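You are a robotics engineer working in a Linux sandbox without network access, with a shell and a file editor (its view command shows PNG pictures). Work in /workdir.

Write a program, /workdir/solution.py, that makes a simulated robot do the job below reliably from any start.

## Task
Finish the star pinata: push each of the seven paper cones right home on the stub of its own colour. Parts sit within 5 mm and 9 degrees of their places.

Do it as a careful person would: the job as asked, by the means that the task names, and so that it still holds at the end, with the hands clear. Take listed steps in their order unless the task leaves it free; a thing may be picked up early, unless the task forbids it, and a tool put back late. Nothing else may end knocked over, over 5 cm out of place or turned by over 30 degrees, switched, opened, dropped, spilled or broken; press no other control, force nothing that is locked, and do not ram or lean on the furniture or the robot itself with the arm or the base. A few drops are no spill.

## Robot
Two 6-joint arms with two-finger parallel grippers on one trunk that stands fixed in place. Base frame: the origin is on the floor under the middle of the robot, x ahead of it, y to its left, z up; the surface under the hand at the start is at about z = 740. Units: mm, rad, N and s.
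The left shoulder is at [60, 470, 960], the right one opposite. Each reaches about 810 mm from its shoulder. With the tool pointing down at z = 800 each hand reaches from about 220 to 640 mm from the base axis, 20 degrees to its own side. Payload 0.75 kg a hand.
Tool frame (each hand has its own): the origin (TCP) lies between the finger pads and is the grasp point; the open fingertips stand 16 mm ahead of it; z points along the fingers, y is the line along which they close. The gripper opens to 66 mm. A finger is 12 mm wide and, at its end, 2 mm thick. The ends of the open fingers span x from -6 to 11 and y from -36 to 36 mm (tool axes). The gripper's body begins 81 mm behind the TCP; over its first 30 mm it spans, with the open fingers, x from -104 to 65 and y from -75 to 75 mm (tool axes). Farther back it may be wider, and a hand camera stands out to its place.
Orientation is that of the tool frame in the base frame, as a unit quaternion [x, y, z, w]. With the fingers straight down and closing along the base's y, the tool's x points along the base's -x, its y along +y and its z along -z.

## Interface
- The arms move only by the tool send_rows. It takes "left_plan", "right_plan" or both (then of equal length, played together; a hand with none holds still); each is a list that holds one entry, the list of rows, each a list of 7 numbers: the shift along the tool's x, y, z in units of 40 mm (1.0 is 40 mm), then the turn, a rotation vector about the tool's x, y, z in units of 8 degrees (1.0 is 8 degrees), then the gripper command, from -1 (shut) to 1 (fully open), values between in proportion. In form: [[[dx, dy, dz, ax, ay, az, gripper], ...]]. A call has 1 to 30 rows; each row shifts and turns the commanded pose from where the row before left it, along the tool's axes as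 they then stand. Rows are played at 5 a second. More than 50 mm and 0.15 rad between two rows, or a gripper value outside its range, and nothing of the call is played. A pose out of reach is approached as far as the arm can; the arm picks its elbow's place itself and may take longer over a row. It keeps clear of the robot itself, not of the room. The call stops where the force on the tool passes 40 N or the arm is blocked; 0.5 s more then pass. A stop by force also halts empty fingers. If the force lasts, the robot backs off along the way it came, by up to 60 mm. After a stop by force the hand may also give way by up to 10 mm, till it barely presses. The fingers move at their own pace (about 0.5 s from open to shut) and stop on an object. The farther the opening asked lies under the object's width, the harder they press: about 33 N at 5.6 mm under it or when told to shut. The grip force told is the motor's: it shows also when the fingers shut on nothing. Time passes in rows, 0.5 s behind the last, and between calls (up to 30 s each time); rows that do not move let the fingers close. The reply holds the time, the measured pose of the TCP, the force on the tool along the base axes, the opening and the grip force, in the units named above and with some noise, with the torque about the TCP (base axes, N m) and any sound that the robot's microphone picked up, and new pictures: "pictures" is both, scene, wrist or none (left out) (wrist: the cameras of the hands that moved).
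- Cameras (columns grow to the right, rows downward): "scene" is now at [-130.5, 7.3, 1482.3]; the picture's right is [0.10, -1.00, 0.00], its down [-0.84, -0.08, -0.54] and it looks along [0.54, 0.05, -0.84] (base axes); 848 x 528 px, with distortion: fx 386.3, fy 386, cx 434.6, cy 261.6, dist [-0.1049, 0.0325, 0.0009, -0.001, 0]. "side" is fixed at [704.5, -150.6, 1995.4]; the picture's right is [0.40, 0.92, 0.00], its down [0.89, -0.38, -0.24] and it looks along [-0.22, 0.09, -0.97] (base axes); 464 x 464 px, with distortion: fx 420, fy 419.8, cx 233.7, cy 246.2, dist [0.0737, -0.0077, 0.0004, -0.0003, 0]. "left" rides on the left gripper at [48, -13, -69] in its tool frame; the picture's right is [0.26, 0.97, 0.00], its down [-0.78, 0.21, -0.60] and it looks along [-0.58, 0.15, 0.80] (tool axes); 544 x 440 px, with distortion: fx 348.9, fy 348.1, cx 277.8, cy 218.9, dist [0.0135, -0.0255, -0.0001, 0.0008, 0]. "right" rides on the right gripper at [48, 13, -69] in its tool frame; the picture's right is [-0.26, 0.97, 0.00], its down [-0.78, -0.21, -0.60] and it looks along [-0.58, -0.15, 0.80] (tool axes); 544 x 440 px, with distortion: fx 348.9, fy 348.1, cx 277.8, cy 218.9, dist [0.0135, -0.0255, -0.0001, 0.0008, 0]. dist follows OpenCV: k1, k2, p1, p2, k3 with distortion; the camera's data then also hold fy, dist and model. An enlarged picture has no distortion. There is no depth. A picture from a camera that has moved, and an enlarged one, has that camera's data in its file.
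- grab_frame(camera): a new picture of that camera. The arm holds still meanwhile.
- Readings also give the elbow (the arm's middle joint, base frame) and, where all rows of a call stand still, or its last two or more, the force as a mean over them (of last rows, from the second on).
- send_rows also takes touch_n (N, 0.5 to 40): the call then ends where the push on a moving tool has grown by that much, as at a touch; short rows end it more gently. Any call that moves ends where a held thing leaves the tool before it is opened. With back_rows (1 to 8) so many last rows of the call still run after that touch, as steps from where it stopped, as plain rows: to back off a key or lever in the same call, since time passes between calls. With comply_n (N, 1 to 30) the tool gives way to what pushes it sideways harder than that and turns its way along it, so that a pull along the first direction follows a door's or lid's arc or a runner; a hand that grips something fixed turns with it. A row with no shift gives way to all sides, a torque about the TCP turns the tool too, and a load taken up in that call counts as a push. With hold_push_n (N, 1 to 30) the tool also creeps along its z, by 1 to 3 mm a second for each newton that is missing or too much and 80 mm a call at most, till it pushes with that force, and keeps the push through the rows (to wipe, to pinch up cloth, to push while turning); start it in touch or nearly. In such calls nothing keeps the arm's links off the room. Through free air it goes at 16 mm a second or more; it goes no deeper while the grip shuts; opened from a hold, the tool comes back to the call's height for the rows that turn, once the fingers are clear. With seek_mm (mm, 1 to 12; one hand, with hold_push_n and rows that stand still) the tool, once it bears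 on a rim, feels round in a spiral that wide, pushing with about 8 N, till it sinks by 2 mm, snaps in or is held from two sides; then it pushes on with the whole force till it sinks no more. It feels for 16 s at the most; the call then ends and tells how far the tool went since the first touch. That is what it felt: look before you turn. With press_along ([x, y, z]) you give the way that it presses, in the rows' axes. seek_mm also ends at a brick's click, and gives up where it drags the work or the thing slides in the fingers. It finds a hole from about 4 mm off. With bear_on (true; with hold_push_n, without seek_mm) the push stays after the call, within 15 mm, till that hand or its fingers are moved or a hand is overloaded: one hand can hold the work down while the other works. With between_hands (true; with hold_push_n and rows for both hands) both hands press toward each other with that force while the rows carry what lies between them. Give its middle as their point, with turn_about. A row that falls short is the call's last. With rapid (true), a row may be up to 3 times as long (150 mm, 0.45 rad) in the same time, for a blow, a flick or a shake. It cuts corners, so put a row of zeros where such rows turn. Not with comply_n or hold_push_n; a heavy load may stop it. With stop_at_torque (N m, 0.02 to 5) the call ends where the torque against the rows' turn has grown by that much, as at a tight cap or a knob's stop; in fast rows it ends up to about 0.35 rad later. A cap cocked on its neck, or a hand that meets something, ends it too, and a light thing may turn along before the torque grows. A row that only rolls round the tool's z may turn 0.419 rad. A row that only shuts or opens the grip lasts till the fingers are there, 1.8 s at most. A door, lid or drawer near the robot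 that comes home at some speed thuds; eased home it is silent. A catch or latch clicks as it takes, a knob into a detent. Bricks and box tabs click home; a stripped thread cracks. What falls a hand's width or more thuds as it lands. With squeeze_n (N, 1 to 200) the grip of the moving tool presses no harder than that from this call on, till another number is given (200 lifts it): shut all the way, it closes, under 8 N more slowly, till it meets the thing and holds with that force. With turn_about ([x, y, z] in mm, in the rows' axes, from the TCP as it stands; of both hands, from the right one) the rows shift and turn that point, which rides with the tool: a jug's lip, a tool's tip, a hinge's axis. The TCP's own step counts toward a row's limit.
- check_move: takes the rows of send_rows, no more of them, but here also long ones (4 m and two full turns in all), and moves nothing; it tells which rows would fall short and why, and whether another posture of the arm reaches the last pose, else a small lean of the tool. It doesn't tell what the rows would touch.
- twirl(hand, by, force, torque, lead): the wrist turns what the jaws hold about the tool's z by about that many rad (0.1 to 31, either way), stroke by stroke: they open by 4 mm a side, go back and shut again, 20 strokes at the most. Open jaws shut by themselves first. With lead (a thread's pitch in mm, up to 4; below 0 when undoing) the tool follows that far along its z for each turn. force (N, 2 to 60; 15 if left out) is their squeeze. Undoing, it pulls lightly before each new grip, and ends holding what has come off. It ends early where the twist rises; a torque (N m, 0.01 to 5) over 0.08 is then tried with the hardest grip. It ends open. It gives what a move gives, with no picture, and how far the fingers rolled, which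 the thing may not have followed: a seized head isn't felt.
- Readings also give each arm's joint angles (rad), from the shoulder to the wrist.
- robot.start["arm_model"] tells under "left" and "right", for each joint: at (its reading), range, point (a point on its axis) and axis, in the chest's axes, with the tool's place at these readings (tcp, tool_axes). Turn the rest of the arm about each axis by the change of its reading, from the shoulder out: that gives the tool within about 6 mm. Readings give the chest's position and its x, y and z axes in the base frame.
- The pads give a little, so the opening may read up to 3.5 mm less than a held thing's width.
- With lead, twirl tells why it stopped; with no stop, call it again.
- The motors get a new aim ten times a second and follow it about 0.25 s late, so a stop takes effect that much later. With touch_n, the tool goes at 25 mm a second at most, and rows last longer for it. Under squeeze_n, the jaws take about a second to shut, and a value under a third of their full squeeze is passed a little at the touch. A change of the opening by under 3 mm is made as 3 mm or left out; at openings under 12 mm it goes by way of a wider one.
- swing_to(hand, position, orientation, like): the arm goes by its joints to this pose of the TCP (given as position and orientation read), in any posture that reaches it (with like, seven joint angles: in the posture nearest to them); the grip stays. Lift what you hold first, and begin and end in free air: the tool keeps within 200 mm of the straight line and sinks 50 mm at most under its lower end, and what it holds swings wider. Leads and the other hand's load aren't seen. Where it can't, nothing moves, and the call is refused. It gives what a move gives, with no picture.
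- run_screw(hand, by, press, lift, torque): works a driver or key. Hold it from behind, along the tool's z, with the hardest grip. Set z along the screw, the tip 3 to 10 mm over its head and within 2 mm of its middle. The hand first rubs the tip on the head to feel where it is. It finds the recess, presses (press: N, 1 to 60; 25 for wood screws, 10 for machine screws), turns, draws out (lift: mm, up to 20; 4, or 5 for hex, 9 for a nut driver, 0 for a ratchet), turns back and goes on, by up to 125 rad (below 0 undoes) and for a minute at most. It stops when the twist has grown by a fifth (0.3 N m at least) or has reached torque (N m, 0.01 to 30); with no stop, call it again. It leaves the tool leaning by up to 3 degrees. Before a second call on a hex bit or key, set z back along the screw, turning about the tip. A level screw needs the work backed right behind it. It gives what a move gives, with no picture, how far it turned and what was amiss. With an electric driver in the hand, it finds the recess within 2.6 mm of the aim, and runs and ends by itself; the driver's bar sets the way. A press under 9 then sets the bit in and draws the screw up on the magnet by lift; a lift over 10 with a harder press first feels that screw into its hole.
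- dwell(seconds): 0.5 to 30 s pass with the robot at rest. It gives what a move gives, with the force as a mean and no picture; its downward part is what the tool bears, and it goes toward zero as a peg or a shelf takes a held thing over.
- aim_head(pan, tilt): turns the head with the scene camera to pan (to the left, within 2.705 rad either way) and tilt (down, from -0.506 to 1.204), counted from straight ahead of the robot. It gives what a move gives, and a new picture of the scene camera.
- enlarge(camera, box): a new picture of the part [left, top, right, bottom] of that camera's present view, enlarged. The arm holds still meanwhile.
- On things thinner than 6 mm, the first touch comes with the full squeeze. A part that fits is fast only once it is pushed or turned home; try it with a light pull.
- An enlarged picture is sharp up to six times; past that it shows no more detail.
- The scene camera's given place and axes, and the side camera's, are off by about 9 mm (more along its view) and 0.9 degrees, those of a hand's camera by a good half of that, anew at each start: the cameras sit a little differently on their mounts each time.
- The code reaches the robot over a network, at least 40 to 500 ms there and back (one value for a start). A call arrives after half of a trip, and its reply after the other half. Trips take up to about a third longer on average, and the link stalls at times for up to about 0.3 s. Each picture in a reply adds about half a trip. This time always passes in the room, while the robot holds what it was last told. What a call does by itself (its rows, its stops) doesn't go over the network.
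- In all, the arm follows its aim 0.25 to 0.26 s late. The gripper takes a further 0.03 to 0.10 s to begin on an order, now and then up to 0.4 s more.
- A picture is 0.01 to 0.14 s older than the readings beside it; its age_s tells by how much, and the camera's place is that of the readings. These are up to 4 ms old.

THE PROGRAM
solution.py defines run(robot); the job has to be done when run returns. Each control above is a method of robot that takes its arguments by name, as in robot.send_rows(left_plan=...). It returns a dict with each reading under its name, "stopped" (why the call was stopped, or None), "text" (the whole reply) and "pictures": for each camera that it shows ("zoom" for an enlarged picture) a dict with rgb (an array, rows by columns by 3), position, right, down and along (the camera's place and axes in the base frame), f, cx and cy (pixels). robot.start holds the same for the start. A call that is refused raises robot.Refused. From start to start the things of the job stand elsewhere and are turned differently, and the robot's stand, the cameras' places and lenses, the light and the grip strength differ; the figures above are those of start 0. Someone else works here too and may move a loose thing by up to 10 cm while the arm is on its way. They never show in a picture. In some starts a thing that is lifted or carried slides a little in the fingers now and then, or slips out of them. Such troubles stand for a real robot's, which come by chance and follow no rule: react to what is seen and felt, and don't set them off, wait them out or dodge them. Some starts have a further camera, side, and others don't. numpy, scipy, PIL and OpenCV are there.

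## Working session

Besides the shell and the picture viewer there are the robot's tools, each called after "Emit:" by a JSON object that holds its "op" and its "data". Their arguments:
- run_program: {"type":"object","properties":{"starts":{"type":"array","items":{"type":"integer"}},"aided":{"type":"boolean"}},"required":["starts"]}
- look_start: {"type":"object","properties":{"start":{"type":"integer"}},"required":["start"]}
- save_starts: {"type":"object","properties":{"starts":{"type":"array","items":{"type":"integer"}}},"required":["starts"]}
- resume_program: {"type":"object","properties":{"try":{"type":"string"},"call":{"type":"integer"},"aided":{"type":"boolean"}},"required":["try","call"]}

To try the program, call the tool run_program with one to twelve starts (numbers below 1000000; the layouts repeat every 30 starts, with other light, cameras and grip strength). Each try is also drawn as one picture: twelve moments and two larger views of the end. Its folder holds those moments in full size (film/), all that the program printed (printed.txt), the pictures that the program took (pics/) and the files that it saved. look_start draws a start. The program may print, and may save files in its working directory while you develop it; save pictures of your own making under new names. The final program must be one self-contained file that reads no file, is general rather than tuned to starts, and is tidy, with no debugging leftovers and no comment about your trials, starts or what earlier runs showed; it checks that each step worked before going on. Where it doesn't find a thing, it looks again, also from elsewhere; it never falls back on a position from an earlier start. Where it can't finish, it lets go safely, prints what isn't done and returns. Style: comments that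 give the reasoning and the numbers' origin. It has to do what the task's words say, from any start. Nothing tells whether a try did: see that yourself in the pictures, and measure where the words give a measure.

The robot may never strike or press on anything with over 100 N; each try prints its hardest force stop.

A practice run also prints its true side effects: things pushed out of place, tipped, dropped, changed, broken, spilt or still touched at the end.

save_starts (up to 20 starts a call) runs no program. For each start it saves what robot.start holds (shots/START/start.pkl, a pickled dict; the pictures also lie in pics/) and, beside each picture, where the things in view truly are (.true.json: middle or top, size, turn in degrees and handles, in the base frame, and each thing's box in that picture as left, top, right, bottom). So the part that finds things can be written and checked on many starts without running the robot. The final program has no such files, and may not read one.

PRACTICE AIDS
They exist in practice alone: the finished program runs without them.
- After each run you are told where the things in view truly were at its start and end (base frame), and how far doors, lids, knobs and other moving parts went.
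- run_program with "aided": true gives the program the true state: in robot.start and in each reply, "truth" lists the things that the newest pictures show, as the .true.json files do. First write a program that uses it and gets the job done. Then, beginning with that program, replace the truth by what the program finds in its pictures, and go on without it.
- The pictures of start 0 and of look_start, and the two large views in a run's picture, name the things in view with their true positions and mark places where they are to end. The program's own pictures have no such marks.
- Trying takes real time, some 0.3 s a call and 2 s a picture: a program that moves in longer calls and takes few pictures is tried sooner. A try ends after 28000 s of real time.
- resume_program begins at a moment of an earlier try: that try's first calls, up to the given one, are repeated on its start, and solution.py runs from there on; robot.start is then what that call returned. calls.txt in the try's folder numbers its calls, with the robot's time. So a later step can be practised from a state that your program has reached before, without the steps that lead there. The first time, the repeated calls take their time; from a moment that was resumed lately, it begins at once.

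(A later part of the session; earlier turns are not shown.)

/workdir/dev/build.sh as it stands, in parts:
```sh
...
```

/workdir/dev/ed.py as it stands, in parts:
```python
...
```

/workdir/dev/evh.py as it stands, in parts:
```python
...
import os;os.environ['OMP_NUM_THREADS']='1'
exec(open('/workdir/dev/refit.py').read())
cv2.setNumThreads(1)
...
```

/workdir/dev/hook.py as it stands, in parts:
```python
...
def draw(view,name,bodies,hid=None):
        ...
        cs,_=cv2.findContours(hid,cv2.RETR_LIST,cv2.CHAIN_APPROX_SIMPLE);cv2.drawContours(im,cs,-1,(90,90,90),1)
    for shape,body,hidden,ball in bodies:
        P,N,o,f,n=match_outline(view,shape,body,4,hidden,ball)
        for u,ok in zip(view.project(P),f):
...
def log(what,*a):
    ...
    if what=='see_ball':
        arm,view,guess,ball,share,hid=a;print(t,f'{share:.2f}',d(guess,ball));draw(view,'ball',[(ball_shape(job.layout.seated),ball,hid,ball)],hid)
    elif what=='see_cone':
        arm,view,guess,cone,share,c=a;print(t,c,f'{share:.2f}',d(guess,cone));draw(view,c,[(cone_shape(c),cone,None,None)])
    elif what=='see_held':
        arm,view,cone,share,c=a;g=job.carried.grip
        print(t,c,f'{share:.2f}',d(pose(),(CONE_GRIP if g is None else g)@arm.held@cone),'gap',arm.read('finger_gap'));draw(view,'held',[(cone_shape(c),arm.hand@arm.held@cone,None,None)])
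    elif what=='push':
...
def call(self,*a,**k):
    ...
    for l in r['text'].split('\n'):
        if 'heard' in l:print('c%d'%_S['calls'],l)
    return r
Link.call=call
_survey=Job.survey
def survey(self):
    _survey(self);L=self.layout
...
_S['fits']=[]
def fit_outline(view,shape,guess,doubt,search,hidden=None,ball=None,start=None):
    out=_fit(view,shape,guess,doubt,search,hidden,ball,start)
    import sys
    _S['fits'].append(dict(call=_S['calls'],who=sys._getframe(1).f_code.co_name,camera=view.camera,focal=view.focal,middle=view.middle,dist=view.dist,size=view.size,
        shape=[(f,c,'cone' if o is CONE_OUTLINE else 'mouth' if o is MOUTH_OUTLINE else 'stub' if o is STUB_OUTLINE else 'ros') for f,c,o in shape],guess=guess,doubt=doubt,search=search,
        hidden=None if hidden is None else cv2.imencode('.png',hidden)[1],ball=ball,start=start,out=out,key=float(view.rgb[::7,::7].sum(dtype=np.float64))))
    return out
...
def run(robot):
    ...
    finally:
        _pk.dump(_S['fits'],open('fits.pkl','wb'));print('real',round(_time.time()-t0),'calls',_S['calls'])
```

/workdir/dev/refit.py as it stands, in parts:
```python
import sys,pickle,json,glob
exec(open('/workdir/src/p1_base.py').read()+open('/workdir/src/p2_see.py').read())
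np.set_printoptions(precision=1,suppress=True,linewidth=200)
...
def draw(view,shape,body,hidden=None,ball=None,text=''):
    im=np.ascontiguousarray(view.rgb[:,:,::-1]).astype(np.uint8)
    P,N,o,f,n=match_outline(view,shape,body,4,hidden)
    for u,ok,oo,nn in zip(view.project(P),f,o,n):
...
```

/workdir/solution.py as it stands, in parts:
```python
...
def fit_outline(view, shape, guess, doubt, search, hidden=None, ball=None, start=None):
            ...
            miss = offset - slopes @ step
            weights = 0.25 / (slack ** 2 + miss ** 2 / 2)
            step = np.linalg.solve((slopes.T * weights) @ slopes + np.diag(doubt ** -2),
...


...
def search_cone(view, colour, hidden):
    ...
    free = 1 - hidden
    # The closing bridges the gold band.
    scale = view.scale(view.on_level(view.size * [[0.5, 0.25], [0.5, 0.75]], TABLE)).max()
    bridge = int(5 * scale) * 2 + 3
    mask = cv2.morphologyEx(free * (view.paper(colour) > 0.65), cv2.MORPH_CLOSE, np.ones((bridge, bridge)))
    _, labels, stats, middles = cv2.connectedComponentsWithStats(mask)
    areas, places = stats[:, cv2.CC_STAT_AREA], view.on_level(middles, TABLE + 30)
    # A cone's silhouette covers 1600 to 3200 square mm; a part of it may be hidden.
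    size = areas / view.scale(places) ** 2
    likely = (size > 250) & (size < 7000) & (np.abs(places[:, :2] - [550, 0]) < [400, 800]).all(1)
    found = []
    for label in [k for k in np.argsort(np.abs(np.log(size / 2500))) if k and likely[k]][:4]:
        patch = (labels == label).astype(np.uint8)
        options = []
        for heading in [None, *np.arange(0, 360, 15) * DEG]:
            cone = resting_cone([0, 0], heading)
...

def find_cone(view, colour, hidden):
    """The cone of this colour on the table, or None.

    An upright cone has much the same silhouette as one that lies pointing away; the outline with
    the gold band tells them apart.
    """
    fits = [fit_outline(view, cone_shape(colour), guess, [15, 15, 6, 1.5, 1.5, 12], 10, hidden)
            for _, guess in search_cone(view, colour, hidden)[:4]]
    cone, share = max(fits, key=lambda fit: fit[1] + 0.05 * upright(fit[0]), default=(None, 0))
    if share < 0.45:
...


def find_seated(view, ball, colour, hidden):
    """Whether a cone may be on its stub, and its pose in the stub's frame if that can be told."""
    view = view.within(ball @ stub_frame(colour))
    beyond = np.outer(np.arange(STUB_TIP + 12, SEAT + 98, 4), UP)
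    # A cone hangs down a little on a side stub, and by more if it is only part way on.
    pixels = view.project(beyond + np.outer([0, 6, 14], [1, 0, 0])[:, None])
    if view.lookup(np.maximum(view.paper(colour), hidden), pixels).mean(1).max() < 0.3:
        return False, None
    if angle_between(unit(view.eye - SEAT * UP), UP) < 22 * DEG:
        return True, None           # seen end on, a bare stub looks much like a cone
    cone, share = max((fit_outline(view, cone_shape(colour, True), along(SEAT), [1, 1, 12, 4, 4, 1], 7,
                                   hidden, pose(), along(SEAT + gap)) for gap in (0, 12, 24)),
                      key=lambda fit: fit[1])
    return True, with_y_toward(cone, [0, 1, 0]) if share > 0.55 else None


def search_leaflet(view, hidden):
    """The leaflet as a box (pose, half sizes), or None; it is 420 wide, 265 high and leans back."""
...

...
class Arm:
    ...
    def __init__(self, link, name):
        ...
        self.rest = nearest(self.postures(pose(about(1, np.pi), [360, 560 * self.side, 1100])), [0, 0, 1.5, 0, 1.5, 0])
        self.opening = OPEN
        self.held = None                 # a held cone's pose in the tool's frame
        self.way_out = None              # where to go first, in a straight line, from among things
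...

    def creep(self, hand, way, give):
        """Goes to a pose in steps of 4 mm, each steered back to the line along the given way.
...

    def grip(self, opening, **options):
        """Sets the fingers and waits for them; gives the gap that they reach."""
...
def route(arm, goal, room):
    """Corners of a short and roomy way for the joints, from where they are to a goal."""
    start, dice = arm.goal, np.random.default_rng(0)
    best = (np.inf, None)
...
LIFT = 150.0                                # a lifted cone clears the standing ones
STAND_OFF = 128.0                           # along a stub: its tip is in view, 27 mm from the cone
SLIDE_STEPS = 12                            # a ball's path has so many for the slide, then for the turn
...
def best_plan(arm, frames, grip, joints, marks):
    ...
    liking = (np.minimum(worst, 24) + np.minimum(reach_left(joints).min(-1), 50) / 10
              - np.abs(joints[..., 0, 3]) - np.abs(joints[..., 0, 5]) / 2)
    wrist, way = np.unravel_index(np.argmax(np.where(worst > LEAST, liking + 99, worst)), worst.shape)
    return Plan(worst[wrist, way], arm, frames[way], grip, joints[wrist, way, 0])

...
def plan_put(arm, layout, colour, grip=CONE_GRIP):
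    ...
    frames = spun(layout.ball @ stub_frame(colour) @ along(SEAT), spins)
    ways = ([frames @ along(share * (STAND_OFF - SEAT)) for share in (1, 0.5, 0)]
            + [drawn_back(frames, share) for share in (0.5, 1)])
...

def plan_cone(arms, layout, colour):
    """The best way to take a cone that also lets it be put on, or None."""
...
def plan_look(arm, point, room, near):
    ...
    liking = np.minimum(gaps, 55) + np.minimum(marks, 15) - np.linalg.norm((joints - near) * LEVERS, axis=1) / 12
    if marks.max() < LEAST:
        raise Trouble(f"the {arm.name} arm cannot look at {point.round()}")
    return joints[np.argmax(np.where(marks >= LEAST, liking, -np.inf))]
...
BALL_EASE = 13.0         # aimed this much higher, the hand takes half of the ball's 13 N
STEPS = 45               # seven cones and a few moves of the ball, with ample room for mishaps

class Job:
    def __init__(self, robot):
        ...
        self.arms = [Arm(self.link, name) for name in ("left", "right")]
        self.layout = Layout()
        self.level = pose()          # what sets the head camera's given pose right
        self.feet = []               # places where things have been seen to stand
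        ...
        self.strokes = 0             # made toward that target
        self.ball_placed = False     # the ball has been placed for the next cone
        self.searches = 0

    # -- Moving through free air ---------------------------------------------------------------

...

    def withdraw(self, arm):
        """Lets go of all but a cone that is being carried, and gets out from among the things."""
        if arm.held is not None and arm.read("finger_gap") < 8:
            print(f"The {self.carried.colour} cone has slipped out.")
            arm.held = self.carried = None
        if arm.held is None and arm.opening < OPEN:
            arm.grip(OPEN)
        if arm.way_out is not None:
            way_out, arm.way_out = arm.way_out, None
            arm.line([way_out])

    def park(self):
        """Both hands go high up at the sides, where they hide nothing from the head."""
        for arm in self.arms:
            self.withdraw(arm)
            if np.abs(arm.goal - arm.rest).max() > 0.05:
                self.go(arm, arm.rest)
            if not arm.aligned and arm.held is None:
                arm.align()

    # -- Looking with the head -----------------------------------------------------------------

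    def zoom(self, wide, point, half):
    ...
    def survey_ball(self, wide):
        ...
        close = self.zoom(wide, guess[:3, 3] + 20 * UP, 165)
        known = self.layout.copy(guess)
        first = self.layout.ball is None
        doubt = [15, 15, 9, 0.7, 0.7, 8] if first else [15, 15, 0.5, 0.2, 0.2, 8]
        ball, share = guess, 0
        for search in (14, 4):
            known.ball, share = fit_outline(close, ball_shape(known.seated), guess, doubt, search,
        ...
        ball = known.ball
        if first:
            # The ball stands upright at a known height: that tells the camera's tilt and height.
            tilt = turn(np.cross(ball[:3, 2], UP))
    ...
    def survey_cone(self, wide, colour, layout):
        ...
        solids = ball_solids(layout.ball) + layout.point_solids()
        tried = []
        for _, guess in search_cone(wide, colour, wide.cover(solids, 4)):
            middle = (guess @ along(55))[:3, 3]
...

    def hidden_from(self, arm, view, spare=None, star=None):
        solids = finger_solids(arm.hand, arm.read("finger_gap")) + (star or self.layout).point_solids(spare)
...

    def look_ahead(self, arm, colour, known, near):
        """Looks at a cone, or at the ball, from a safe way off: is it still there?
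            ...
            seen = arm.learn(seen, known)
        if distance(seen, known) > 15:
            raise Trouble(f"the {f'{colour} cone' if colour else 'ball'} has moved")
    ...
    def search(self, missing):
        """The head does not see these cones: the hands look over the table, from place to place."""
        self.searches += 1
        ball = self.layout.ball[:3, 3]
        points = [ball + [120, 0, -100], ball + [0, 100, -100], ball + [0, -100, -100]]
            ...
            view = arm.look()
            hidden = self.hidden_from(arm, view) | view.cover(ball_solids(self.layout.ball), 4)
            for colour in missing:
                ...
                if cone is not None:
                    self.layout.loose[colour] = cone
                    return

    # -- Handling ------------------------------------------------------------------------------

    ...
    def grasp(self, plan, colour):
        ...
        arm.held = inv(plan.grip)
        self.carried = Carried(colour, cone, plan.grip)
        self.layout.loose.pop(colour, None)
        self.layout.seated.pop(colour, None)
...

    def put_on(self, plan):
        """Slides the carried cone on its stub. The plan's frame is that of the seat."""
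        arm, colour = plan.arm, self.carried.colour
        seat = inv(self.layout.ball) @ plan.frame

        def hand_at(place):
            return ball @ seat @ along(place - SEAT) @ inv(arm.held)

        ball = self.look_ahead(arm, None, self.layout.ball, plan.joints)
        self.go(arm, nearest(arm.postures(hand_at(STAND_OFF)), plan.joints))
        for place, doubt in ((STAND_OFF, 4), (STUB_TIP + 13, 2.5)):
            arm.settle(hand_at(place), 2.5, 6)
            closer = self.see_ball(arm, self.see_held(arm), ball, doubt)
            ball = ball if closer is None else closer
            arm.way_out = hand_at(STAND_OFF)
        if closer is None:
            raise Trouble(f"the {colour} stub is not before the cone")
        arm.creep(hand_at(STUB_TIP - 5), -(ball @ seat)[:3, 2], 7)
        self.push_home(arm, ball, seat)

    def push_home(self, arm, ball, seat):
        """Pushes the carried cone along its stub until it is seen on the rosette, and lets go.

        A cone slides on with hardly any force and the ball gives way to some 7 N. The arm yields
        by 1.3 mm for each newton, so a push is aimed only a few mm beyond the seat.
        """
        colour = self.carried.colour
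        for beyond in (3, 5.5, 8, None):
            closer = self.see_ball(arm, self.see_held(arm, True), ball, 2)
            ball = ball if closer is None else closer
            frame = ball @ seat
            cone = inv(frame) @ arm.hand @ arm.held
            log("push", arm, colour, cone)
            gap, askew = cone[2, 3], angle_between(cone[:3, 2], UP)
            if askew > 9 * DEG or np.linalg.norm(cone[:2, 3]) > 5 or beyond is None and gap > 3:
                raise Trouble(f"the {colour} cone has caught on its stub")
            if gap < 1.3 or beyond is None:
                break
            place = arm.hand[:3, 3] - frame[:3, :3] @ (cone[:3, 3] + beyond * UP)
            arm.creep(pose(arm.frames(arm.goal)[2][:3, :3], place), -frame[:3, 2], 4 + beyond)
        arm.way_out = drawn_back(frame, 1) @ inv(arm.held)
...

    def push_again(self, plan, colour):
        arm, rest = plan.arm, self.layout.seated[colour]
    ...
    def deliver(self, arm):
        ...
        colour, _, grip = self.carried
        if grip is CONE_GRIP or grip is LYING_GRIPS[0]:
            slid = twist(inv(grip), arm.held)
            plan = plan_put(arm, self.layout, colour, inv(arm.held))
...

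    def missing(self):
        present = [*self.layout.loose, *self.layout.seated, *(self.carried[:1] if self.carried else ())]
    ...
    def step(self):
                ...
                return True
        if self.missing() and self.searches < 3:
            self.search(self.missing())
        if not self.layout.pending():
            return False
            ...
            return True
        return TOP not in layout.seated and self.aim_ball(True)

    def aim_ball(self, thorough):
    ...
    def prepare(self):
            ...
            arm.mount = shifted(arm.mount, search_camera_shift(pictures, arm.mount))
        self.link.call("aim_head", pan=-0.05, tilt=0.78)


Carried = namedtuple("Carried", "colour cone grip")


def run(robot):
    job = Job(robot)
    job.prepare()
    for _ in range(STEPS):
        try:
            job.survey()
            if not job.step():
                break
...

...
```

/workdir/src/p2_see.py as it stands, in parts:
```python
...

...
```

View /tmp/m.jpg

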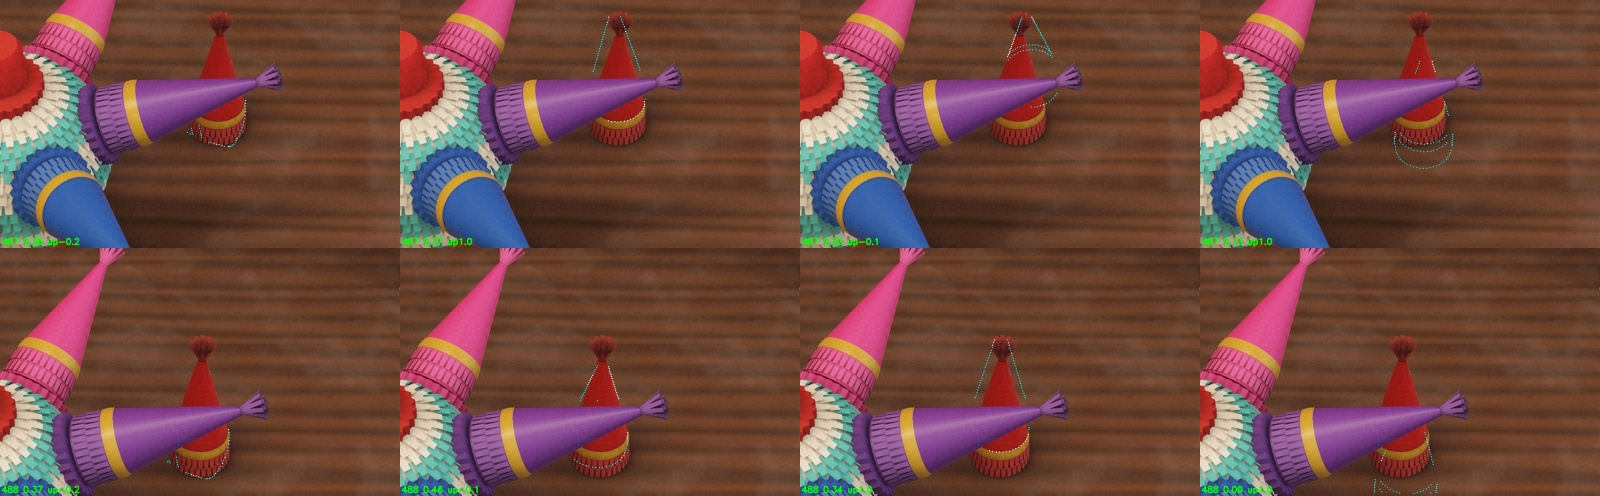

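```bash
cd /workdir && python3 - <<'E'
exec(open('dev/ed.py').read())
# ---- fitter: sheen option
sub(P2,'def fit_outline(view, shape, guess, doubt, search, hidden=None, start=None):','def fit_outline(view, shape, guess, doubt, search, hidden=None, start=None, sheen=False):')
sub(P2,'''    far to look for edges at first (mm). Gives the pose and the share of the outline that fits.''','''    far to look for edges at first (mm). From near by, a `sheen` can pass for an edge; it always
    lies inside the true one. Gives the pose and the share of the outline that fits.''')
sub(P2,'weights = 0.25 / (slack ** 2 + miss ** 2 / 2)','weights = 0.25 / (slack ** 2 + miss ** 2 * np.where(sheen & (miss < 0), 3, 0.5))')
cut(P2,'''    # The closing bridges the gold band.''','''    # A cone's silhouette covers''','''    scale = view.scale(view.on_level(view.size * [[0.5, 0.25], [0.5, 0.75]], TABLE)).max()

    def bridged(mask, width):
        return cv2.morphologyEx(mask, cv2.MORPH_CLOSE, np.ones((int(width * scale / 2) * 2 + 3,) * 2))

    # Patches belong together across the gold band, and across a point of the star that is in front.
    mask = bridged(free * (view.paper(colour) > 0.65), 10)
    labels = cv2.connectedComponents(mask | bridged(mask, 50) & hidden)[1] * mask
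    areas = np.bincount(labels.ravel()) + 1e-6
    middles = np.transpose([np.bincount(labels.ravel(), place.ravel()) / areas
                            for place in np.indices(labels.shape)[::-1]])
    places = view.on_level(middles, TABLE + 30)
''')
sub(P2,'def find_cone(view, colour, hidden):','def find_cone(view, colour, hidden, last=None):')
sub(P2,'''    the gold band tells them apart.
    """
    fits = [fit_outline(view, cone_shape(colour), guess, [15, 15, 6, 1.5, 1.5, 12], 10, hidden)
            for _, guess in search_cone(view, colour, hidden)[:4]]
''','''    the gold band tells them apart. `last` is the pose in which it was last seen.
    """
    guesses = [guess for _, guess in search_cone(view, colour, hidden)[:4]]
    fits = [fit_outline(view, cone_shape(colour), guess, [15, 15, 6, 1.5, 1.5, 12], 10, hidden)
            for guess in guesses + ([] if last is None else [last])]
''')
sub(P2,'fit[1] + 0.05 * upright(fit[0])','fit[1] + 0.08 * upright(fit[0])')
cut(P2,'def find_seated(view, ball, colour, hidden):','def search_leaflet','''def find_seated(view, ball, colour, hidden):
    """Whether a cone may be on its stub, and its pose in the stub's frame if that can be told."""
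    view = view.within(ball @ stub_frame(colour))
    beyond = np.outer(np.arange(STUB_TIP + 12, SEAT + 98, 4), UP)
    # A cone hangs down a little on a side stub, and by more if it is only part way on.
    pixels = view.project(beyond + np.outer([0, 6, 14], [1, 0, 0])[:, None])
    if view.lookup(np.maximum(view.paper(colour), hidden), pixels).mean(1).max() < 0.3:
        return False, None
    if angle_between(unit(view.eye - SEAT * UP), UP) < 22 * DEG:
        return True, None           # seen end on, a bare stub looks much like a cone
    shape = cone_shape(colour, True, np.array([[0, 0, -SEAT, BALL_RADIUS]]))
    cone, share = max((fit_outline(view, shape, along(SEAT), [1, 1, 12, 4, 4, 1], 7, hidden,
                                   along(SEAT + gap)) for gap in (0, 12, 24)), key=lambda fit: fit[1])
    return True, with_y_toward(cone, [0, 1, 0]) if share > 0.55 else None


''')
# ---- arm
sub(P3,'''        self.held = None                 # a held''','''        self.planes = []                 # the y of held cones' axes and mouths, as the camera tells them
        self.held = None                 # a held''')
cut(P3,'    def creep(self, hand, way, give):','    def grip(self','''    def worm(self, hand, frame, radius):
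        """Goes to a pose near by, circling round the frame's z on the way."""
        count = np.arange(1, 13)
        size = radius * np.minimum(np.minimum(count, 12 - count) / 2, 1)
        circle = on_round(0, size, count * 45 * DEG) @ frame[:3, :3].T
        hands = np.concatenate([between(self.frames(self.goal)[2], hand, 6), [hand] * 6])
        self.line(shifted(hands, circle))

''')
# ---- job
sub(P5,'''        known = self.layout.copy(guess)
        first = self.layout.ball is None
''','''        first = self.layout.ball is None
''')
cut(P5,'''        ball, share = guess, 0
        for search in (14, 4):''','''        if first:
            # The ball stands''','''        ball, share, shape = guess, 0, ball_shape(self.layout.seated, False)
        for search in (14, 4):
            ball, share = fit_outline(close, shape, guess, doubt, search, start=ball)
        log("ball", share)
        if share < 0.25:
            raise Trouble("the head does not find the ball")
''')
cut(P5,'''        tried = []
        for _, guess in search_cone(wide''','''    def survey(self):''','''        last, tried = self.layout.loose.get(colour), []
        for _, guess in search_cone(wide, colour, wide.cover(solids, 4)):
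            middle = (guess @ along(55))[:3, 3]
            if all(np.linalg.norm(wide.project(middle) - pixel) > 25 for pixel in tried):
                tried.append(wide.project(middle))
                close = self.zoom(wide, middle, 100)
                cone = find_cone(close, colour, close.cover(solids, 3), last)
                if cone is not None:
                    return cone
        # A cone that cannot be made out behind the ball is taken to be where it was last seen.
        if last is not None:
            axis = wide.project(carry(last, np.outer(np.arange(0, 100, 5), UP)))
            if wide.lookup(wide.cover(solids, 10), axis).mean() > 0.3:
                return last
        return None

''')
cut(P5,'    def hidden_from(self','    def look_ahead(','''    @staticmethod
    def hidden_from(arm, view):
        solids = finger_solids(arm.hand, arm.read("finger_gap"))
        if arm.held is not None:
            solids += cone_solids(arm.hand @ arm.held)
        return view.cover(solids, 1)

    def see_ball(self, arm, view, guess, doubt, start=None):
        """The ball as the hand's camera shows it, or None. `doubt` is in mm."""
        ball, share = guess if start is None else start, 0
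        shape, hidden = ball_shape(self.layout.seated, True), self.hidden_from(arm, view)
        for search in (1.5 * doubt, 3):
            ball, share = fit_outline(view, shape, guess, [doubt] * 3 + [0.35 * doubt] * 3, search, hidden, ball)
        log("see_ball", arm, view, guess, ball, share, hidden)
        return ball if share > 0.35 else None

    def see_cone(self, arm, view, colour, guess, doubt):
        """A loose or seated cone as the hand's camera shows it, or None."""
        screen = placed(inv(guess) @ self.layout.ball, star_screen(self.layout.seated, colour))
        cone, share = fit_outline(view, cone_shape(colour, colour in self.layout.seated, screen), guess,
                                  [doubt] * 3 + [0.3 * doubt] * 3, 1.5 * doubt, self.hidden_from(arm, view))
        log("see_cone", arm, view, guess, cone, share, colour)
        return with_y_toward(cone, guess[:3, 1]) if share > 0.4 else None

    def see_held(self, arm, on_stub=False):
        """Measures how the cone sits in the fingers. Gives the view.

        It can only slide and pivot in the plane between them. The first few looks tell just where
        that plane lies for this camera; from then on, one clear side of a cone is enough.
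        """
        view = arm.look()
        if arm.read("finger_gap") < 8:
            raise Trouble(f"the {arm.name} hand is empty")
        guess, across, usual = arm.held.copy(), 1.5, self.carried.grip is CONE_GRIP
        if usual and len(arm.planes) >= 5:
            guess[1, 2:], across = np.median(arm.planes[:9], 0), 0.2
            guess = with_y_toward(pose(unit(guess[:3, :3].T).T, guess[:3, 3]), [0, 1, 0])
        own, shape = view.within(arm.hand @ guess), cone_shape(self.carried.colour, on_stub)
        cone, share = max((fit_outline(own, shape, pose(), [5, across, 5, across, 10, 1], search, sheen=True)
                           for search in (4, 8, 16)), key=lambda fit: fit[1])
        log("see_held", arm, view, guess @ cone, share, self.carried.colour)
        if share < 0.3:
            self.carried = self.carried._replace(grip=None)
            raise Trouble("the cone cannot be made out in the fingers")
        arm.held = with_y_toward(guess @ cone, [0, 1, 0])
        if usual and share > 0.85 and not on_stub:
            arm.planes.append(arm.held[1, 2:])
        return view

''')
sub(P5,'if distance(seen, known) > 15:','if distance(seen, known) > 25:')
sub(P5,'''            hidden = self.hidden_from(arm, view) | view.cover(ball_solids(self.layout.ball), 4)''','''            star = ball_solids(self.layout.ball) + self.layout.point_solids()
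            hidden = self.hidden_from(arm, view) | view.cover(star, 4)''')
cut(P5,'    def put_on(self, plan):','    def push_again(','''    def put_on(self, plan):
        """Brings the carried cone before its stub and slides it on. The plan's frame is the seat's."""
        arm, colour = plan.arm, self.carried.colour
        seat = inv(self.layout.ball) @ plan.frame

        def hand_at(offset):
            return ball @ seat @ pose(place=offset) @ inv(arm.held)

        ball = self.look_ahead(arm, None, self.layout.ball, plan.joints)
        aside = plan_vantage(arm, self.layout, plan)
        self.go(arm, nearest(arm.postures(hand_at(aside)), plan.joints))
        looks = 0
        for offset, doubt in ((aside, 6), (STAND_OFF * UP, 3), ((OVERLAP + 11) * UP, 2)):
            arm.settle(hand_at(offset), 3, 8)
            closer = self.see_ball(arm, self.see_held(arm), ball, doubt if looks else 6)
            if closer is not None:
                ball, looks = closer, looks + 1
            arm.way_out = hand_at(STAND_OFF * UP)
        if not looks:
            raise Trouble(f"the {colour} stub is not before the cone")
        arm.settle(hand_at(ENTRY + (OVERLAP + 2) * UP), 1.2, 4)
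        self.push_home(arm, ball, seat)

    def push_home(self, arm, ball, seat):
        """Pushes the carried cone along its stub until it rests on the rosette, and lets go.

        There is 1 mm of play; a cone that is farther off binds, and is worked loose by circling.
        The ball slides off at 7 N and the arm yields by 1.3 mm for each newton, so no push is aimed
        more than 6 mm ahead of where the cone has got to.
        """
        colour, last, stalls = self.carried.colour, np.inf, 0
        while True:
            closer = self.see_ball(arm, self.see_held(arm, True), ball, 1.5)
            ball = ball if closer is None else closer
            frame = ball @ seat
            cone = inv(frame) @ arm.hand @ arm.held
            log("push", arm, colour, cone)
            gap = cone[2, 3]
            stalls, last = (stalls + 1, last) if gap > last - 1.2 else (0, gap)
            if (angle_between(cone[:3, 2], UP) > 12 * DEG or np.linalg.norm(cone[:2, 3]) > 7
                    or stalls > 4 or gap < -4):
                raise Trouble(f"the {colour} cone does not go on its stub")
            if stalls and gap < 2.5 or closer is not None and gap < 0.6:
                break
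            # Once the stub guides the cone, the hand follows it instead of the pictures.
            guided = np.interp(gap, [OVERLAP - 12, OVERLAP - 4], [1, 0])
            place = ENTRY + max(guided, 0.5 * bool(stalls)) * (cone[:3, 3] - ENTRY)
            place[2] = max(gap - 6, -4.5)
            aimed = inv(frame) @ arm.frames(arm.goal)[2] @ arm.held
            wanted = pose(aimed[:3, :3] if guided > 0.8 else np.eye(3), place)
            arm.worm(frame @ wanted @ inv(arm.held), frame, 1.5 + stalls)
        arm.way_out = drawn_back(frame, 1) @ inv(arm.held)
        arm.held = self.carried = None
        self.layout.seated[colour] = along(SEAT)
        self.withdraw(arm)

''')
sub(P5,'''STEPS = 45 ''','''ENTRY = np.array([1.0, 0.0, 0.0])    # a held cone is some 1 mm nearer to the camera than it looks
STEPS = 45 ''')
sub(P4,'STAND_OFF = 128.0                           # along a stub: its tip is in view, 27 mm from the cone','''OVERLAP = STUB_TIP - SEAT
STAND_OFF = OVERLAP + 27                    # from the seat: the stub's tip just comes into view''')
sub(P4,'share * (STAND_OFF - SEAT)','share * STAND_OFF')
sub(P4,'def plan_cone(arms','''def plan_vantage(arm, layout, plan):
    """Where, counted from the seat, to hold a cone so that the camera sees the whole stub past it.

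    The camera is mounted a little to one side, and has the wider view on the other.
    """
    room = layout.room()
    for back, aside in ((45, 60), (45, -60), (30, 40), (30, -40), (0, 40), (0, -40), (30, 0)):
        offset = np.array([-back, aside * arm.side, 50.0])
        way = plan.frame @ pose(place=np.linspace(offset, STAND_OFF * UP, 4)) @ plan.grip
        joints, marks = rate(arm, way[None], room, arm.read("finger_gap"), held_beads(arm))
        if marks[np.argmin(np.abs(joints[:, 0, -1] - plan.joints).sum(1))].min() > min(plan.mark - 2, 8):
            return offset
    return STAND_OFF * UP


def plan_cone(arms''')

h=open('dev/hook.py').read()
h=h.replace("for shape,body,hidden,ball in bodies:","for shape,body,hidden in bodies:").replace("4,hidden,ball)","4,hidden)")
h=h.replace("[(ball_shape(job.layout.seated),ball,hid,ball)]","[(ball_shape(job.layout.seated,True),ball,hid)]").replace("[(cone_shape(c),cone,None,None)]","[(cone_shape(c),cone,None)]")
h=h.replace("@arm.held@cone),'gap'","@cone),'gap'").replace("arm.hand@arm.held@cone,None,None)","arm.hand@cone,None)")
h=h.replace("hidden=None,ball=None,start=None):\n    out=_fit(view,shape,guess,doubt,search,hidden,ball,start)","hidden=None,start=None,sheen=False):\n    out=_fit(view,shape,guess,doubt,search,hidden,start,sheen)")
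h=h.replace("else 'ros') for f,c,o in shape]","else 'point' if o is POINT_OUTLINE else 'ros',sc.astype(np.float32)) for f,c,o,sc in shape]").replace("ball=ball,start=start,","ball=None,sheen=sheen,start=start,")
h=h.replace("""        if 'heard' in l:print('c%d'%_S['calls'],l)
""","""        if 'heard' in l:print('c%d'%_S['calls'],l)
    with open('texts.txt','a') as f:f.write('c%d %s %s\\n'%(_S['calls'],a,r['text'].replace('\\n',' | ')))
""")
h+='''_follow=Arm.follow
def follow(self,corners):
    g,c0,al=self.goal,_S['calls'],self.aligned
    try:_follow(self,corners)
    except Trouble:
        print('FOLLOW',self.name,'c',c0,_S['calls'],'aligned',al,'from',g/DEG,'via',*[c/DEG for c in corners],'now',self.joints/DEG);raise
Arm.follow=follow
_play=Arm.play
def play(self,path,**k):
    with open('texts.txt','a') as f:f.write('PLAY %s n%d bias %s from %s to %s\\n'%(self.name,len(path),self.bias/DEG,self.goal/DEG,path[-1]/DEG))
    if len(path)>8:_S.setdefault('paths',[]).append((_S['calls'],self.name,self.goal,self.bias,self.aim,np.array(path)))
    _play(self,path,**k)
Arm.play=play
_pv=plan_vantage
def plan_vantage(*a):
    o=_pv(*a);print('vantage',o);return o
'''
h=h.replace("_pk.dump(_S['fits'],open('fits.pkl','wb'));","_pk.dump(_S['fits'],open('fits.pkl','wb'));_pk.dump(_S.get('paths'),open('paths.pkl','wb'));")
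open('dev/hook.py','w').write(h)
E
grep -n "point_solids\|STAND_OFF\|creep" src/*.py | cut -c1-150; dev/build.sh dev/hook.py; python3 -m pyflakes solution.py 2>/dev/null | head; python3 -c "import ast;ast.parse(open('solution.py').read())"
```

```text
src/p4_plan.py:86:    def point_solids(self, spare=None):
src/p4_plan.py:180:STAND_OFF = OVERLAP + 27                    # from the seat: the stub's tip just comes into view
src/p4_plan.py:270:    ways = ([frames @ along(share * STAND_OFF) for share in (1, 0.5, 0)]
src/p4_plan.py:283:        way = plan.frame @ pose(place=np.linspace(offset, STAND_OFF * UP, 4)) @ plan.grip
src/p4_plan.py:287:    return STAND_OFF * UP
src/p5_job.py:87:        solids = ball_solids(layout.ball) + layout.point_solids()
src/p5_job.py:227:            star = ball_solids(self.layout.ball) + self.layout.point_solids()
src/p5_job.py:314:        for offset, doubt in ((aside, 6), (STAND_OFF * UP, 3), ((OVERLAP + 11) * UP, 2)):
src/p5_job.py:319:            arm.way_out = hand_at(STAND_OFF * UP)
```

```bash
cd /workdir && python3 - <<'E'
exec(open('dev/ed.py').read())
sub(P4,'''    def point_solids(self, spare=None):
        return cone_solids(*(self.cone(colour) for colour in self.seated if colour != spare))
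''','''    def star_solids(self):
        return ball_solids(self.ball) + cone_solids(*(self.cone(colour) for colour in self.seated))
''')
sub(P5,'solids = ball_solids(layout.ball) + layout.point_solids()','solids = layout.star_solids()')
sub(P5,'''            star = ball_solids(self.layout.ball) + self.layout.point_solids()
            hidden = self.hidden_from(arm, view) | view.cover(star, 4)''','''            hidden = self.hidden_from(arm, view) | view.cover(self.layout.star_solids(), 4)''')
sub(P3,'''        self.opening = OPEN
''','''        self.dice = np.random.default_rng(0)
        self.whim = 0                    # after a mishap, how much chance has a say in the next way
        self.opening = OPEN
''')
sub(P4,'start, dice = arm.goal, np.random.default_rng(0)','start, dice = arm.goal, arm.dice')
sub(P4,'''              - np.abs(joints[..., 0, 3]) - np.abs(joints[..., 0, 5]) / 2)
''','''              - np.abs(joints[..., 0, 3]) - np.abs(joints[..., 0, 5]) / 2
              + arm.whim * arm.dice.uniform(size=worst.shape))
''')
sub(P4,'''    if marks.max() < LEAST:
        raise Trouble(f"the {arm.name} arm cannot look''','''    liking += 3 * arm.whim * arm.dice.uniform(size=liking.shape)
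    if marks.max() < LEAST:
        raise Trouble(f"the {arm.name} arm cannot look''')
cut(P5,'    def withdraw(self, arm):','    # -- Looking with the head','''    def withdraw(self, arm):
        """Lets go of all but a cone that is being carried, and gets out from among the things."""
        if arm.held is None and arm.opening < OPEN:
            arm.grip(OPEN)
        if arm.way_out is not None:
            way_out, arm.way_out = arm.way_out, None
            arm.line([way_out])

    def park(self):
        """Both hands go high up at the sides, where they hide nothing from the head."""
        for arm in self.arms:
            self.withdraw(arm)
            if np.abs(arm.goal - arm.rest).max() > 0.05:
                self.go(arm, arm.rest)
            if arm.held is not None and arm.read("finger_gap") < 8:
                print(f"The {self.carried.colour} cone has slipped out.")
                arm.held = self.carried = None
                arm.grip(OPEN)
            if not arm.aligned and arm.held is None:
                arm.align()

''')
sub(P5,'''        self.searches = 0
''','''        self.tries = 0               # made to put on the carried cone
        self.searches = 0
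''')
sub(P5,'''        self.carried = Carried(colour, cone, plan.grip)
''','''        self.carried, self.tries = Carried(colour, cone, plan.grip), 0
''')
sub(P5,'''        if grip is CONE_GRIP or grip is LYING_GRIPS[0]:
''','''        self.tries += 1
        if self.tries <= 3 and (grip is CONE_GRIP or grip is LYING_GRIPS[0]):
''')
sub(P5,'''                self.ball_placed = False
                return
''','''                self.ball_placed = False
                self.vary(0)
                return
''')
sub(P5,'''    def missing(self):''','''    def vary(self, whim):
        for arm in self.arms:
            arm.whim = min(whim, 8)

    def missing(self):''')
sub(P5,'''        return TOP not in layout.seated and self.aim_ball(True)
''','''        if TOP not in layout.seated and self.aim_ball(True):
            return True
        # With no way on, the head may have misjudged how a cone rests.
        return self.search(list(layout.loose))
''')
sub(P5,'''        if self.missing() and self.searches < 3:
            self.search(self.missing())
''','''        self.search(self.missing())
''')
sub(P5,'''        """The head does not see these cones: the hands look over the table, from place to place."""
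        self.searches += 1
''','''        """The hands look over the table for cones, from place to place. Tells whether one was found."""
        if not missing or self.searches >= 4:
            return False
        self.searches += 1
''')
sub(P5,'''                    self.layout.loose[colour] = cone
                    return
''','''                    self.layout.loose[colour] = cone
                    return True
        return False
''')
cut(P5,'''Carried = namedtuple''',None,'''Carried = namedtuple("Carried", "colour cone grip")


def run(robot):
    job = Job(robot)
    # The last few rounds serve only to empty the hands and to get them clear.
    for steps_left in range(STEPS, -4, -1):
        try:
            if not job.prepared:
                job.prepare()
            job.survey()
            if not (job.step() if steps_left > 0 else job.give_up()):
                job.park()
                break
        except Trouble as trouble:
            print(f"Trouble: {trouble}.")
            job.vary(job.arms[0].whim + 2)
    undone = [colour for colour in ORDER if colour not in job.layout.seated or colour in job.layout.pending()]
    print(f"Not done: the {', '.join(undone)} cone(s)." if undone else "All seven cones are home.")
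''')
sub(P5,'''        self.link.call("aim_head", pan=-0.05, tilt=0.78)
''','''        self.link.call("aim_head", pan=-0.05, tilt=0.78)
        self.prepared = True

    def give_up(self):
        """Puts down a carried cone. Tells whether there was one."""
        holding = [arm for arm in self.arms if arm.held is not None]
        for arm in holding:
            self.put_down(arm)
        return bool(holding)
''')
sub(P5,'''        self.layout = Layout()
''','''        self.prepared = False
        self.layout = Layout()
''')
E
dev/build.sh dev/hook.py; python3 - <<'E'
import os;os.chdir('/tmp')
exec(open('/workdir/solution.py').read())
exec(open('/workdir/dev/refit.py').read().replace("exec(open('/workdir/src/p1_base.py').read()+open('/workdir/src/p2_see.py').read())",""))
import time
for F in [F for F in fits('021_start14') if F['call']>486][::4]+[F for F in fits('021_start14') if F['call']<18 and len(F['shape'])==2][::4]:
    _S['fits']=[];t=time.time();c=find_cone(view_of(F),F['shape'][0][1],hid_of(F));print(F['shape'][0][1],None if c is None else (c[:3,3],c[:3,2]),round(time.time()-t,2))
E
grep -m1 "SURVEY" runs/021_start14/printed.txt | cut -c1-200
```

```text
c16 t14 SURVEY ball [ 463.5 -242.1] 70.9 loose ye(388,183) gr(391,-451) or(555,-447) pi(453,-545) pu(470,119) bl(319,-4) re(559,-62) seated  missing [] leaf [ 820. -492.]
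```

```bash
cat /tmp/log.txt; rm /tmp/log.txt
```

```text
red (array([558.7, -61.8, 740. ]), array([0., 0., 1.])) 0.19
red (array([558.6, -61.7, 740. ]), array([0., 0., 1.])) 0.16
yellow (array([388.5, 183.3, 740. ]), array([0., 0., 1.])) 0.22
orange (array([ 554.5, -446.6,  740. ]), array([0., 0., 1.])) 0.2
purple (array([469.8, 119.3, 740. ]), array([0., 0., 1.])) 0.17
red (array([558.8, -61.8, 740. ]), array([0., 0., 1.])) 0.16
```

Emit:
{"op": "run_program", "data": {"starts": [0,5,6,9,10,14,17,21], "aided": true}}

```text
start 0: the program ran to its end; ended at 1428 s after 665 calls; force stops 0; side effects: none; picture: runs/022_start0/film.png
truly, at the start (base frame, mm): pinata ball middle [594.0, 38.0, 849.0], turned -35.0 degrees; paper cone middle [387.0, -481.0, 801.0], turned 62.0 degrees; paper cone middle [355.0, 394.0, 801.0], turned 96.0 degrees; paper cone middle [383.0, -262.0, 801.0], turned -17.0 degrees; paper cone middle [495.0, -402.0, 801.0], turned -62.0 degrees; paper cone middle [355.0, 242.0, 801.0], turned -142.0 degrees; paper cone middle [419.0, 466.0, 801.0], turned 43.0 degrees; paper cone middle [365.0, 123.0, 801.0], turned 105.0 degrees
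truly, at the end (base frame, mm): pinata ball middle [417.0, -57.0, 849.0], turned -177.0 degrees; paper cone middle [294.0, -63.0, 904.0], turned -75.0 degrees; paper cone middle [362.0, -167.0, 904.0], turned 126.0 degrees; paper cone middle [484.0, -161.0, 904.0], turned -130.0 degrees; paper cone middle [540.0, -52.0, 904.0], turned 24.0 degrees; paper cone middle [472.0, 53.0, 904.0], turned -34.0 degrees; paper cone middle [351.0, 47.0, 904.0], turned 110.0 degrees; paper cone middle [417.0, -58.0, 988.0], turned -163.0 degrees
c352 Trouble: the pink cone does not go on its stub.
c623 Trouble: the red cone does not go on its stub.
c665 All seven cones are home.
c665 real 1897 calls 665

start 5: the program ran to its end; ended at 874 s after 459 calls; force stops 0; side effects: none; picture: runs/022_start5/film.png
truly, at the start (base frame, mm): pinata ball middle [522.0, -178.0, 849.0], turned 140.0 degrees; paper cone middle [392.0, -587.0, 801.0], turned -144.0 degrees; paper cone middle [436.0, 200.0, 801.0], turned -90.0 degrees; paper cone middle [446.0, -489.0, 801.0], turned 35.0 degrees; paper cone middle [446.0, -375.0, 801.0], turned -7.0 degrees; paper cone middle [338.0, 6.0, 801.0], turned 76.0 degrees; paper cone middle [606.0, 118.0, 801.0], turned 65.0 degrees; paper cone middle [499.0, 55.0, 801.0], turned -113.0 degrees
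truly, at the end (base frame, mm): pinata ball middle [404.0, -123.0, 849.0], turned -152.0 degrees; paper cone middle [296.0, -182.0, 904.0], turned 106.0 degrees; paper cone middle [400.0, -246.0, 904.0], turned -135.0 degrees; paper cone middle [509.0, -189.0, 904.0], turned 48.0 degrees; paper cone middle [513.0, -64.0, 904.0], turned 7.0 degrees; paper cone middle [408.0, -1.0, 906.0], turned -169.0 degrees; paper cone middle [300.0, -57.0, 904.0], turned -123.0 degrees; paper cone middle [404.0, -123.0, 988.0], turned -99.0 degrees; steamer lid middle [495.0, 725.0, 766.0], turned -90.0 degrees
c459 All seven cones are home.
c459 real 1144 calls 459

start 6: the program ran to its end; ended at 750 s after 434 calls; force stops 2, the hardest at 40 N; side effects: pinata blue on the floor; picture: runs/022_start6/film.png
truly, at the start (base frame, mm): pinata ball middle [497.0, -11.0, 849.0], turned -139.0 degrees; paper cone middle [551.0, -307.0, 801.0], turned 142.0 degrees; paper cone middle [505.0, 424.0, 801.0], turned -74.0 degrees; paper cone middle [508.0, -220.0, 801.0], turned 159.0 degrees; paper cone middle [596.0, -193.0, 801.0], turned 56.0 degrees; paper cone middle [356.0, 209.0, 801.0], turned -28.0 degrees; paper cone middle [449.0, 255.0, 801.0], turned 153.0 degrees; paper cone middle [566.0, 246.0, 801.0], turned -6.0 degrees
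truly, at the end (base frame, mm): pinata ball middle [497.0, 145.0, 849.0], turned -177.0 degrees; paper cone middle [374.0, 138.0, 905.0], turned -83.0 degrees; paper cone middle [442.0, 37.0, 906.0], turned -90.0 degrees; paper cone middle [563.0, 41.0, 904.0], turned 119.0 degrees; paper cone middle [596.0, -193.0, 801.0], turned 56.0 degrees; paper cone middle [682.0, 694.0, 17.0], turned 53.0 degrees; paper cone middle [430.0, 248.0, 905.0], turned -55.0 degrees; paper cone middle [566.0, 246.0, 801.0], turned -6.0 degrees; steamer lid middle [545.0, 825.0, 766.0], turned -90.0 degrees
c321 Trouble: the left arm has not come to the posture that was planned.
c408 Trouble: the blue cone does not go on its stub.
c410 Trouble: the left arm was stopped: stopped in row 5 (left hand): the force on the tool pas
c411 Trouble: the left arm was stopped: stopped in row 6 (left hand): the force on the tool pas
c418 Trouble: the cone cannot be made out in the fingers.
c425 Trouble: the cone cannot be made out in the fingers.
c432 Trouble: the left arm has not come to the posture that was planned.
c434 ABORT ('the left arm was stopped: stopped in row 6 (left hand): the held thing left the tool; th
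c434 real 1018 calls 434

start 9: the program ran to its end; ended at 962 s after 548 calls; force stops 0; side effects: none; picture: runs/022_start9/film.png
truly, at the start (base frame, mm): pinata ball middle [419.0, -162.0, 849.0], turned -98.0 degrees; paper cone middle [478.0, -503.0, 801.0], turned -156.0 degrees; paper cone middle [350.0, 239.0, 801.0], turned 110.0 degrees; paper cone middle [378.0, -458.0, 801.0], turned 76.0 degrees; paper cone middle [525.0, -420.0, 801.0], turned -115.0 degrees; paper cone middle [440.0, 134.0, 801.0], turned 114.0 degrees; paper cone middle [612.0, 184.0, 801.0], turned -36.0 degrees; paper cone middle [464.0, 58.0, 801.0], turned 15.0 degrees
truly, at the end (base frame, mm): pinata ball middle [399.0, -58.0, 849.0], turned 152.0 degrees; paper cone middle [290.0, -1.0, 904.0], turned 5.0 degrees; paper cone middle [295.0, -123.0, 905.0], turned 109.0 degrees; paper cone middle [403.0, -181.0, 904.0], turned -10.0 degrees; paper cone middle [509.0, -114.0, 904.0], turned -91.0 degrees; paper cone middle [503.0, 8.0, 904.0], turned -168.0 degrees; paper cone middle [393.0, 66.0, 904.0], turned 109.0 degrees; paper cone middle [399.0, -58.0, 988.0], turned 68.0 degrees; steamer lid middle [495.0, 725.0, 766.0], turned -90.0 degrees
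c329 Trouble: the right arm has not come to the posture that was planned.
c548 All seven cones are home.
c548 real 1309 calls 548

start 10: the program ran to its end; ended at 1271 s after 620 calls; force stops 0; side effects: none; picture: runs/022_start10/film.png
truly, at the start (base frame, mm): pinata ball middle [542.0, -119.0, 849.0], turned -25.0 degrees; paper cone middle [418.0, -489.0, 801.0], turned 16.0 degrees; paper cone middle [383.0, 297.0, 801.0], turned 9.0 degrees; paper cone middle [355.0, -217.0, 801.0], turned -86.0 degrees; paper cone middle [417.0, -346.0, 801.0], turned 170.0 degrees; paper cone middle [430.0, 179.0, 801.0], turned 78.0 degrees; paper cone middle [560.0, 306.0, 801.0], turned -74.0 degrees; paper cone middle [498.0, 68.0, 801.0], turned -101.0 degrees
truly, at the end (base frame, mm): pinata ball middle [366.0, -49.0, 849.0], turned 142.0 degrees; paper cone middle [269.0, 27.0, 904.0], turned -155.0 degrees; paper cone middle [251.0, -95.0, 904.0], turned -55.0 degrees; paper cone middle [348.0, -171.0, 904.0], turned 162.0 degrees; paper cone middle [462.0, -126.0, 904.0], turned -153.0 degrees; paper cone middle [479.0, -3.0, 905.0], turned 111.0 degrees; paper cone middle [384.0, 72.0, 905.0], turned 2.0 degrees; paper cone middle [366.0, -50.0, 988.0], turned -70.0 degrees; steamer lid middle [495.0, 775.0, 766.0], turned -90.0 degrees
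c230 Trouble: the right arm has not come to the posture that was planned.
c407 Trouble: the pink cone does not go on its stub.
c620 All seven cones are home.
c620 real 1727 calls 620

start 14: the program ran to its end; ended at 1122 s after 515 calls; force stops 0; side effects: none; picture: runs/022_start14/film.png
truly, at the start (base frame, mm): pinata ball middle [477.0, -239.0, 849.0], turned -108.0 degrees; paper cone middle [468.0, -542.0, 801.0], turned 165.0 degrees; paper cone middle [396.0, 187.0, 801.0], turned 8.0 degrees; paper cone middle [405.0, -448.0, 801.0], turned -142.0 degrees; paper cone middle [569.0, -442.0, 801.0], turned 180.0 degrees; paper cone middle [329.0, -1.0, 801.0], turned -71.0 degrees; paper cone middle [478.0, 124.0, 801.0], turned 45.0 degrees; paper cone middle [569.0, -56.0, 801.0], turned 90.0 degrees
truly, at the end (base frame, mm): pinata ball middle [448.0, 98.0, 849.0], turned -32.0 degrees; paper cone middle [552.0, 32.0, 904.0], turned 93.0 degrees; paper cone middle [557.0, 156.0, 904.0], turned 129.0 degrees; paper cone middle [455.0, 222.0, 904.0], turned -174.0 degrees; paper cone middle [344.0, 164.0, 904.0], turned 48.0 degrees; paper cone middle [340.0, 42.0, 906.0], turned 4.0 degrees; paper cone middle [443.0, -25.0, 904.0], turned -11.0 degrees; paper cone middle [448.0, 99.0, 988.0], turned 77.0 degrees; steamer lid middle [495.0, 675.0, 766.0], turned -90.0 degrees
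c515 All seven cones are home.
c515 real 1394 calls 515

start 17: the program ran to its end; ended at 1816 s after 1021 calls; force stops 0; side effects: none; picture: runs/022_start17/film.png
truly, at the start (base frame, mm): pinata ball middle [661.0, -105.0, 849.0], turned 166.0 degrees; paper cone middle [396.0, -510.0, 801.0], turned -54.0 degrees; paper cone middle [405.0, 112.0, 801.0], turned 61.0 degrees; paper cone middle [438.0, -273.0, 801.0], turned 64.0 degrees; paper cone middle [517.0, -270.0, 801.0], turned -49.0 degrees; paper cone middle [426.0, -99.0, 801.0], turned 162.0 degrees; paper cone middle [646.0, 79.0, 801.0], turned -177.0 degrees; paper cone middle [507.0, 131.0, 801.0], turned -134.0 degrees
truly, at the end (base frame, mm): pinata ball middle [429.0, -81.0, 849.0], turned 60.0 degrees; paper cone middle [490.0, 25.0, 904.0], turned 142.0 degrees; paper cone middle [367.0, 25.0, 905.0], turned -151.0 degrees; paper cone middle [305.0, -80.0, 904.0], turned -175.0 degrees; paper cone middle [367.0, -188.0, 904.0], turned 142.0 degrees; paper cone middle [491.0, -187.0, 905.0], turned -175.0 degrees; paper cone middle [552.0, -81.0, 904.0], turned 112.0 degrees; paper cone middle [429.0, -82.0, 988.0], turned -103.0 degrees; steamer lid middle [495.0, 675.0, 766.0], turned -90.0 degrees
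c327 Trouble: the right arm has not come to the posture that was planned.
c889 Trouble: the purple cone does not go on its stub.
c1021 All seven cones are home.
c1021 real 2560 calls 1021

start 21: the program ran to its end; ended at 985 s after 572 calls; force stops 0; side effects: none; picture: runs/022_start21/film.png
truly, at the start (base frame, mm): pinata ball middle [328.0, -30.0, 849.0], turned 28.0 degrees; paper cone middle [339.0, -342.0, 801.0], turned -23.0 degrees; paper cone middle [511.0, 342.0, 801.0], turned -80.0 degrees; paper cone middle [346.0, -256.0, 801.0], turned -148.0 degrees; paper cone middle [419.0, -350.0, 801.0], turned -15.0 degrees; paper cone middle [342.0, 158.0, 801.0], turned 171.0 degrees; paper cone middle [605.0, 225.0, 801.0], turned -167.0 degrees; paper cone middle [455.0, 172.0, 801.0], turned -140.0 degrees
truly, at the end (base frame, mm): pinata ball middle [330.0, -23.0, 849.0], turned 162.0 degrees; paper cone middle [212.0, 15.0, 904.0], turned 50.0 degrees; paper cone middle [239.0, -106.0, 904.0], turned -80.0 degrees; paper cone middle [356.0, -142.0, 905.0], turned 28.0 degrees; paper cone middle [447.0, -60.0, 904.0], turned -105.0 degrees; paper cone middle [421.0, 60.0, 904.0], turned -62.0 degrees; paper cone middle [304.0, 98.0, 904.0], turned -23.0 degrees; paper cone middle [330.0, -22.0, 988.0], turned -127.0 degrees; steamer lid middle [395.0, 775.0, 766.0], turned -90.0 degrees; pinata leaflet middle [644.0, -394.0, 873.0], turned -78.0 degrees
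c450 Trouble: the blue cone does not go on its stub.
c572 All seven cones are home.
c572 real 1335 calls 572
```

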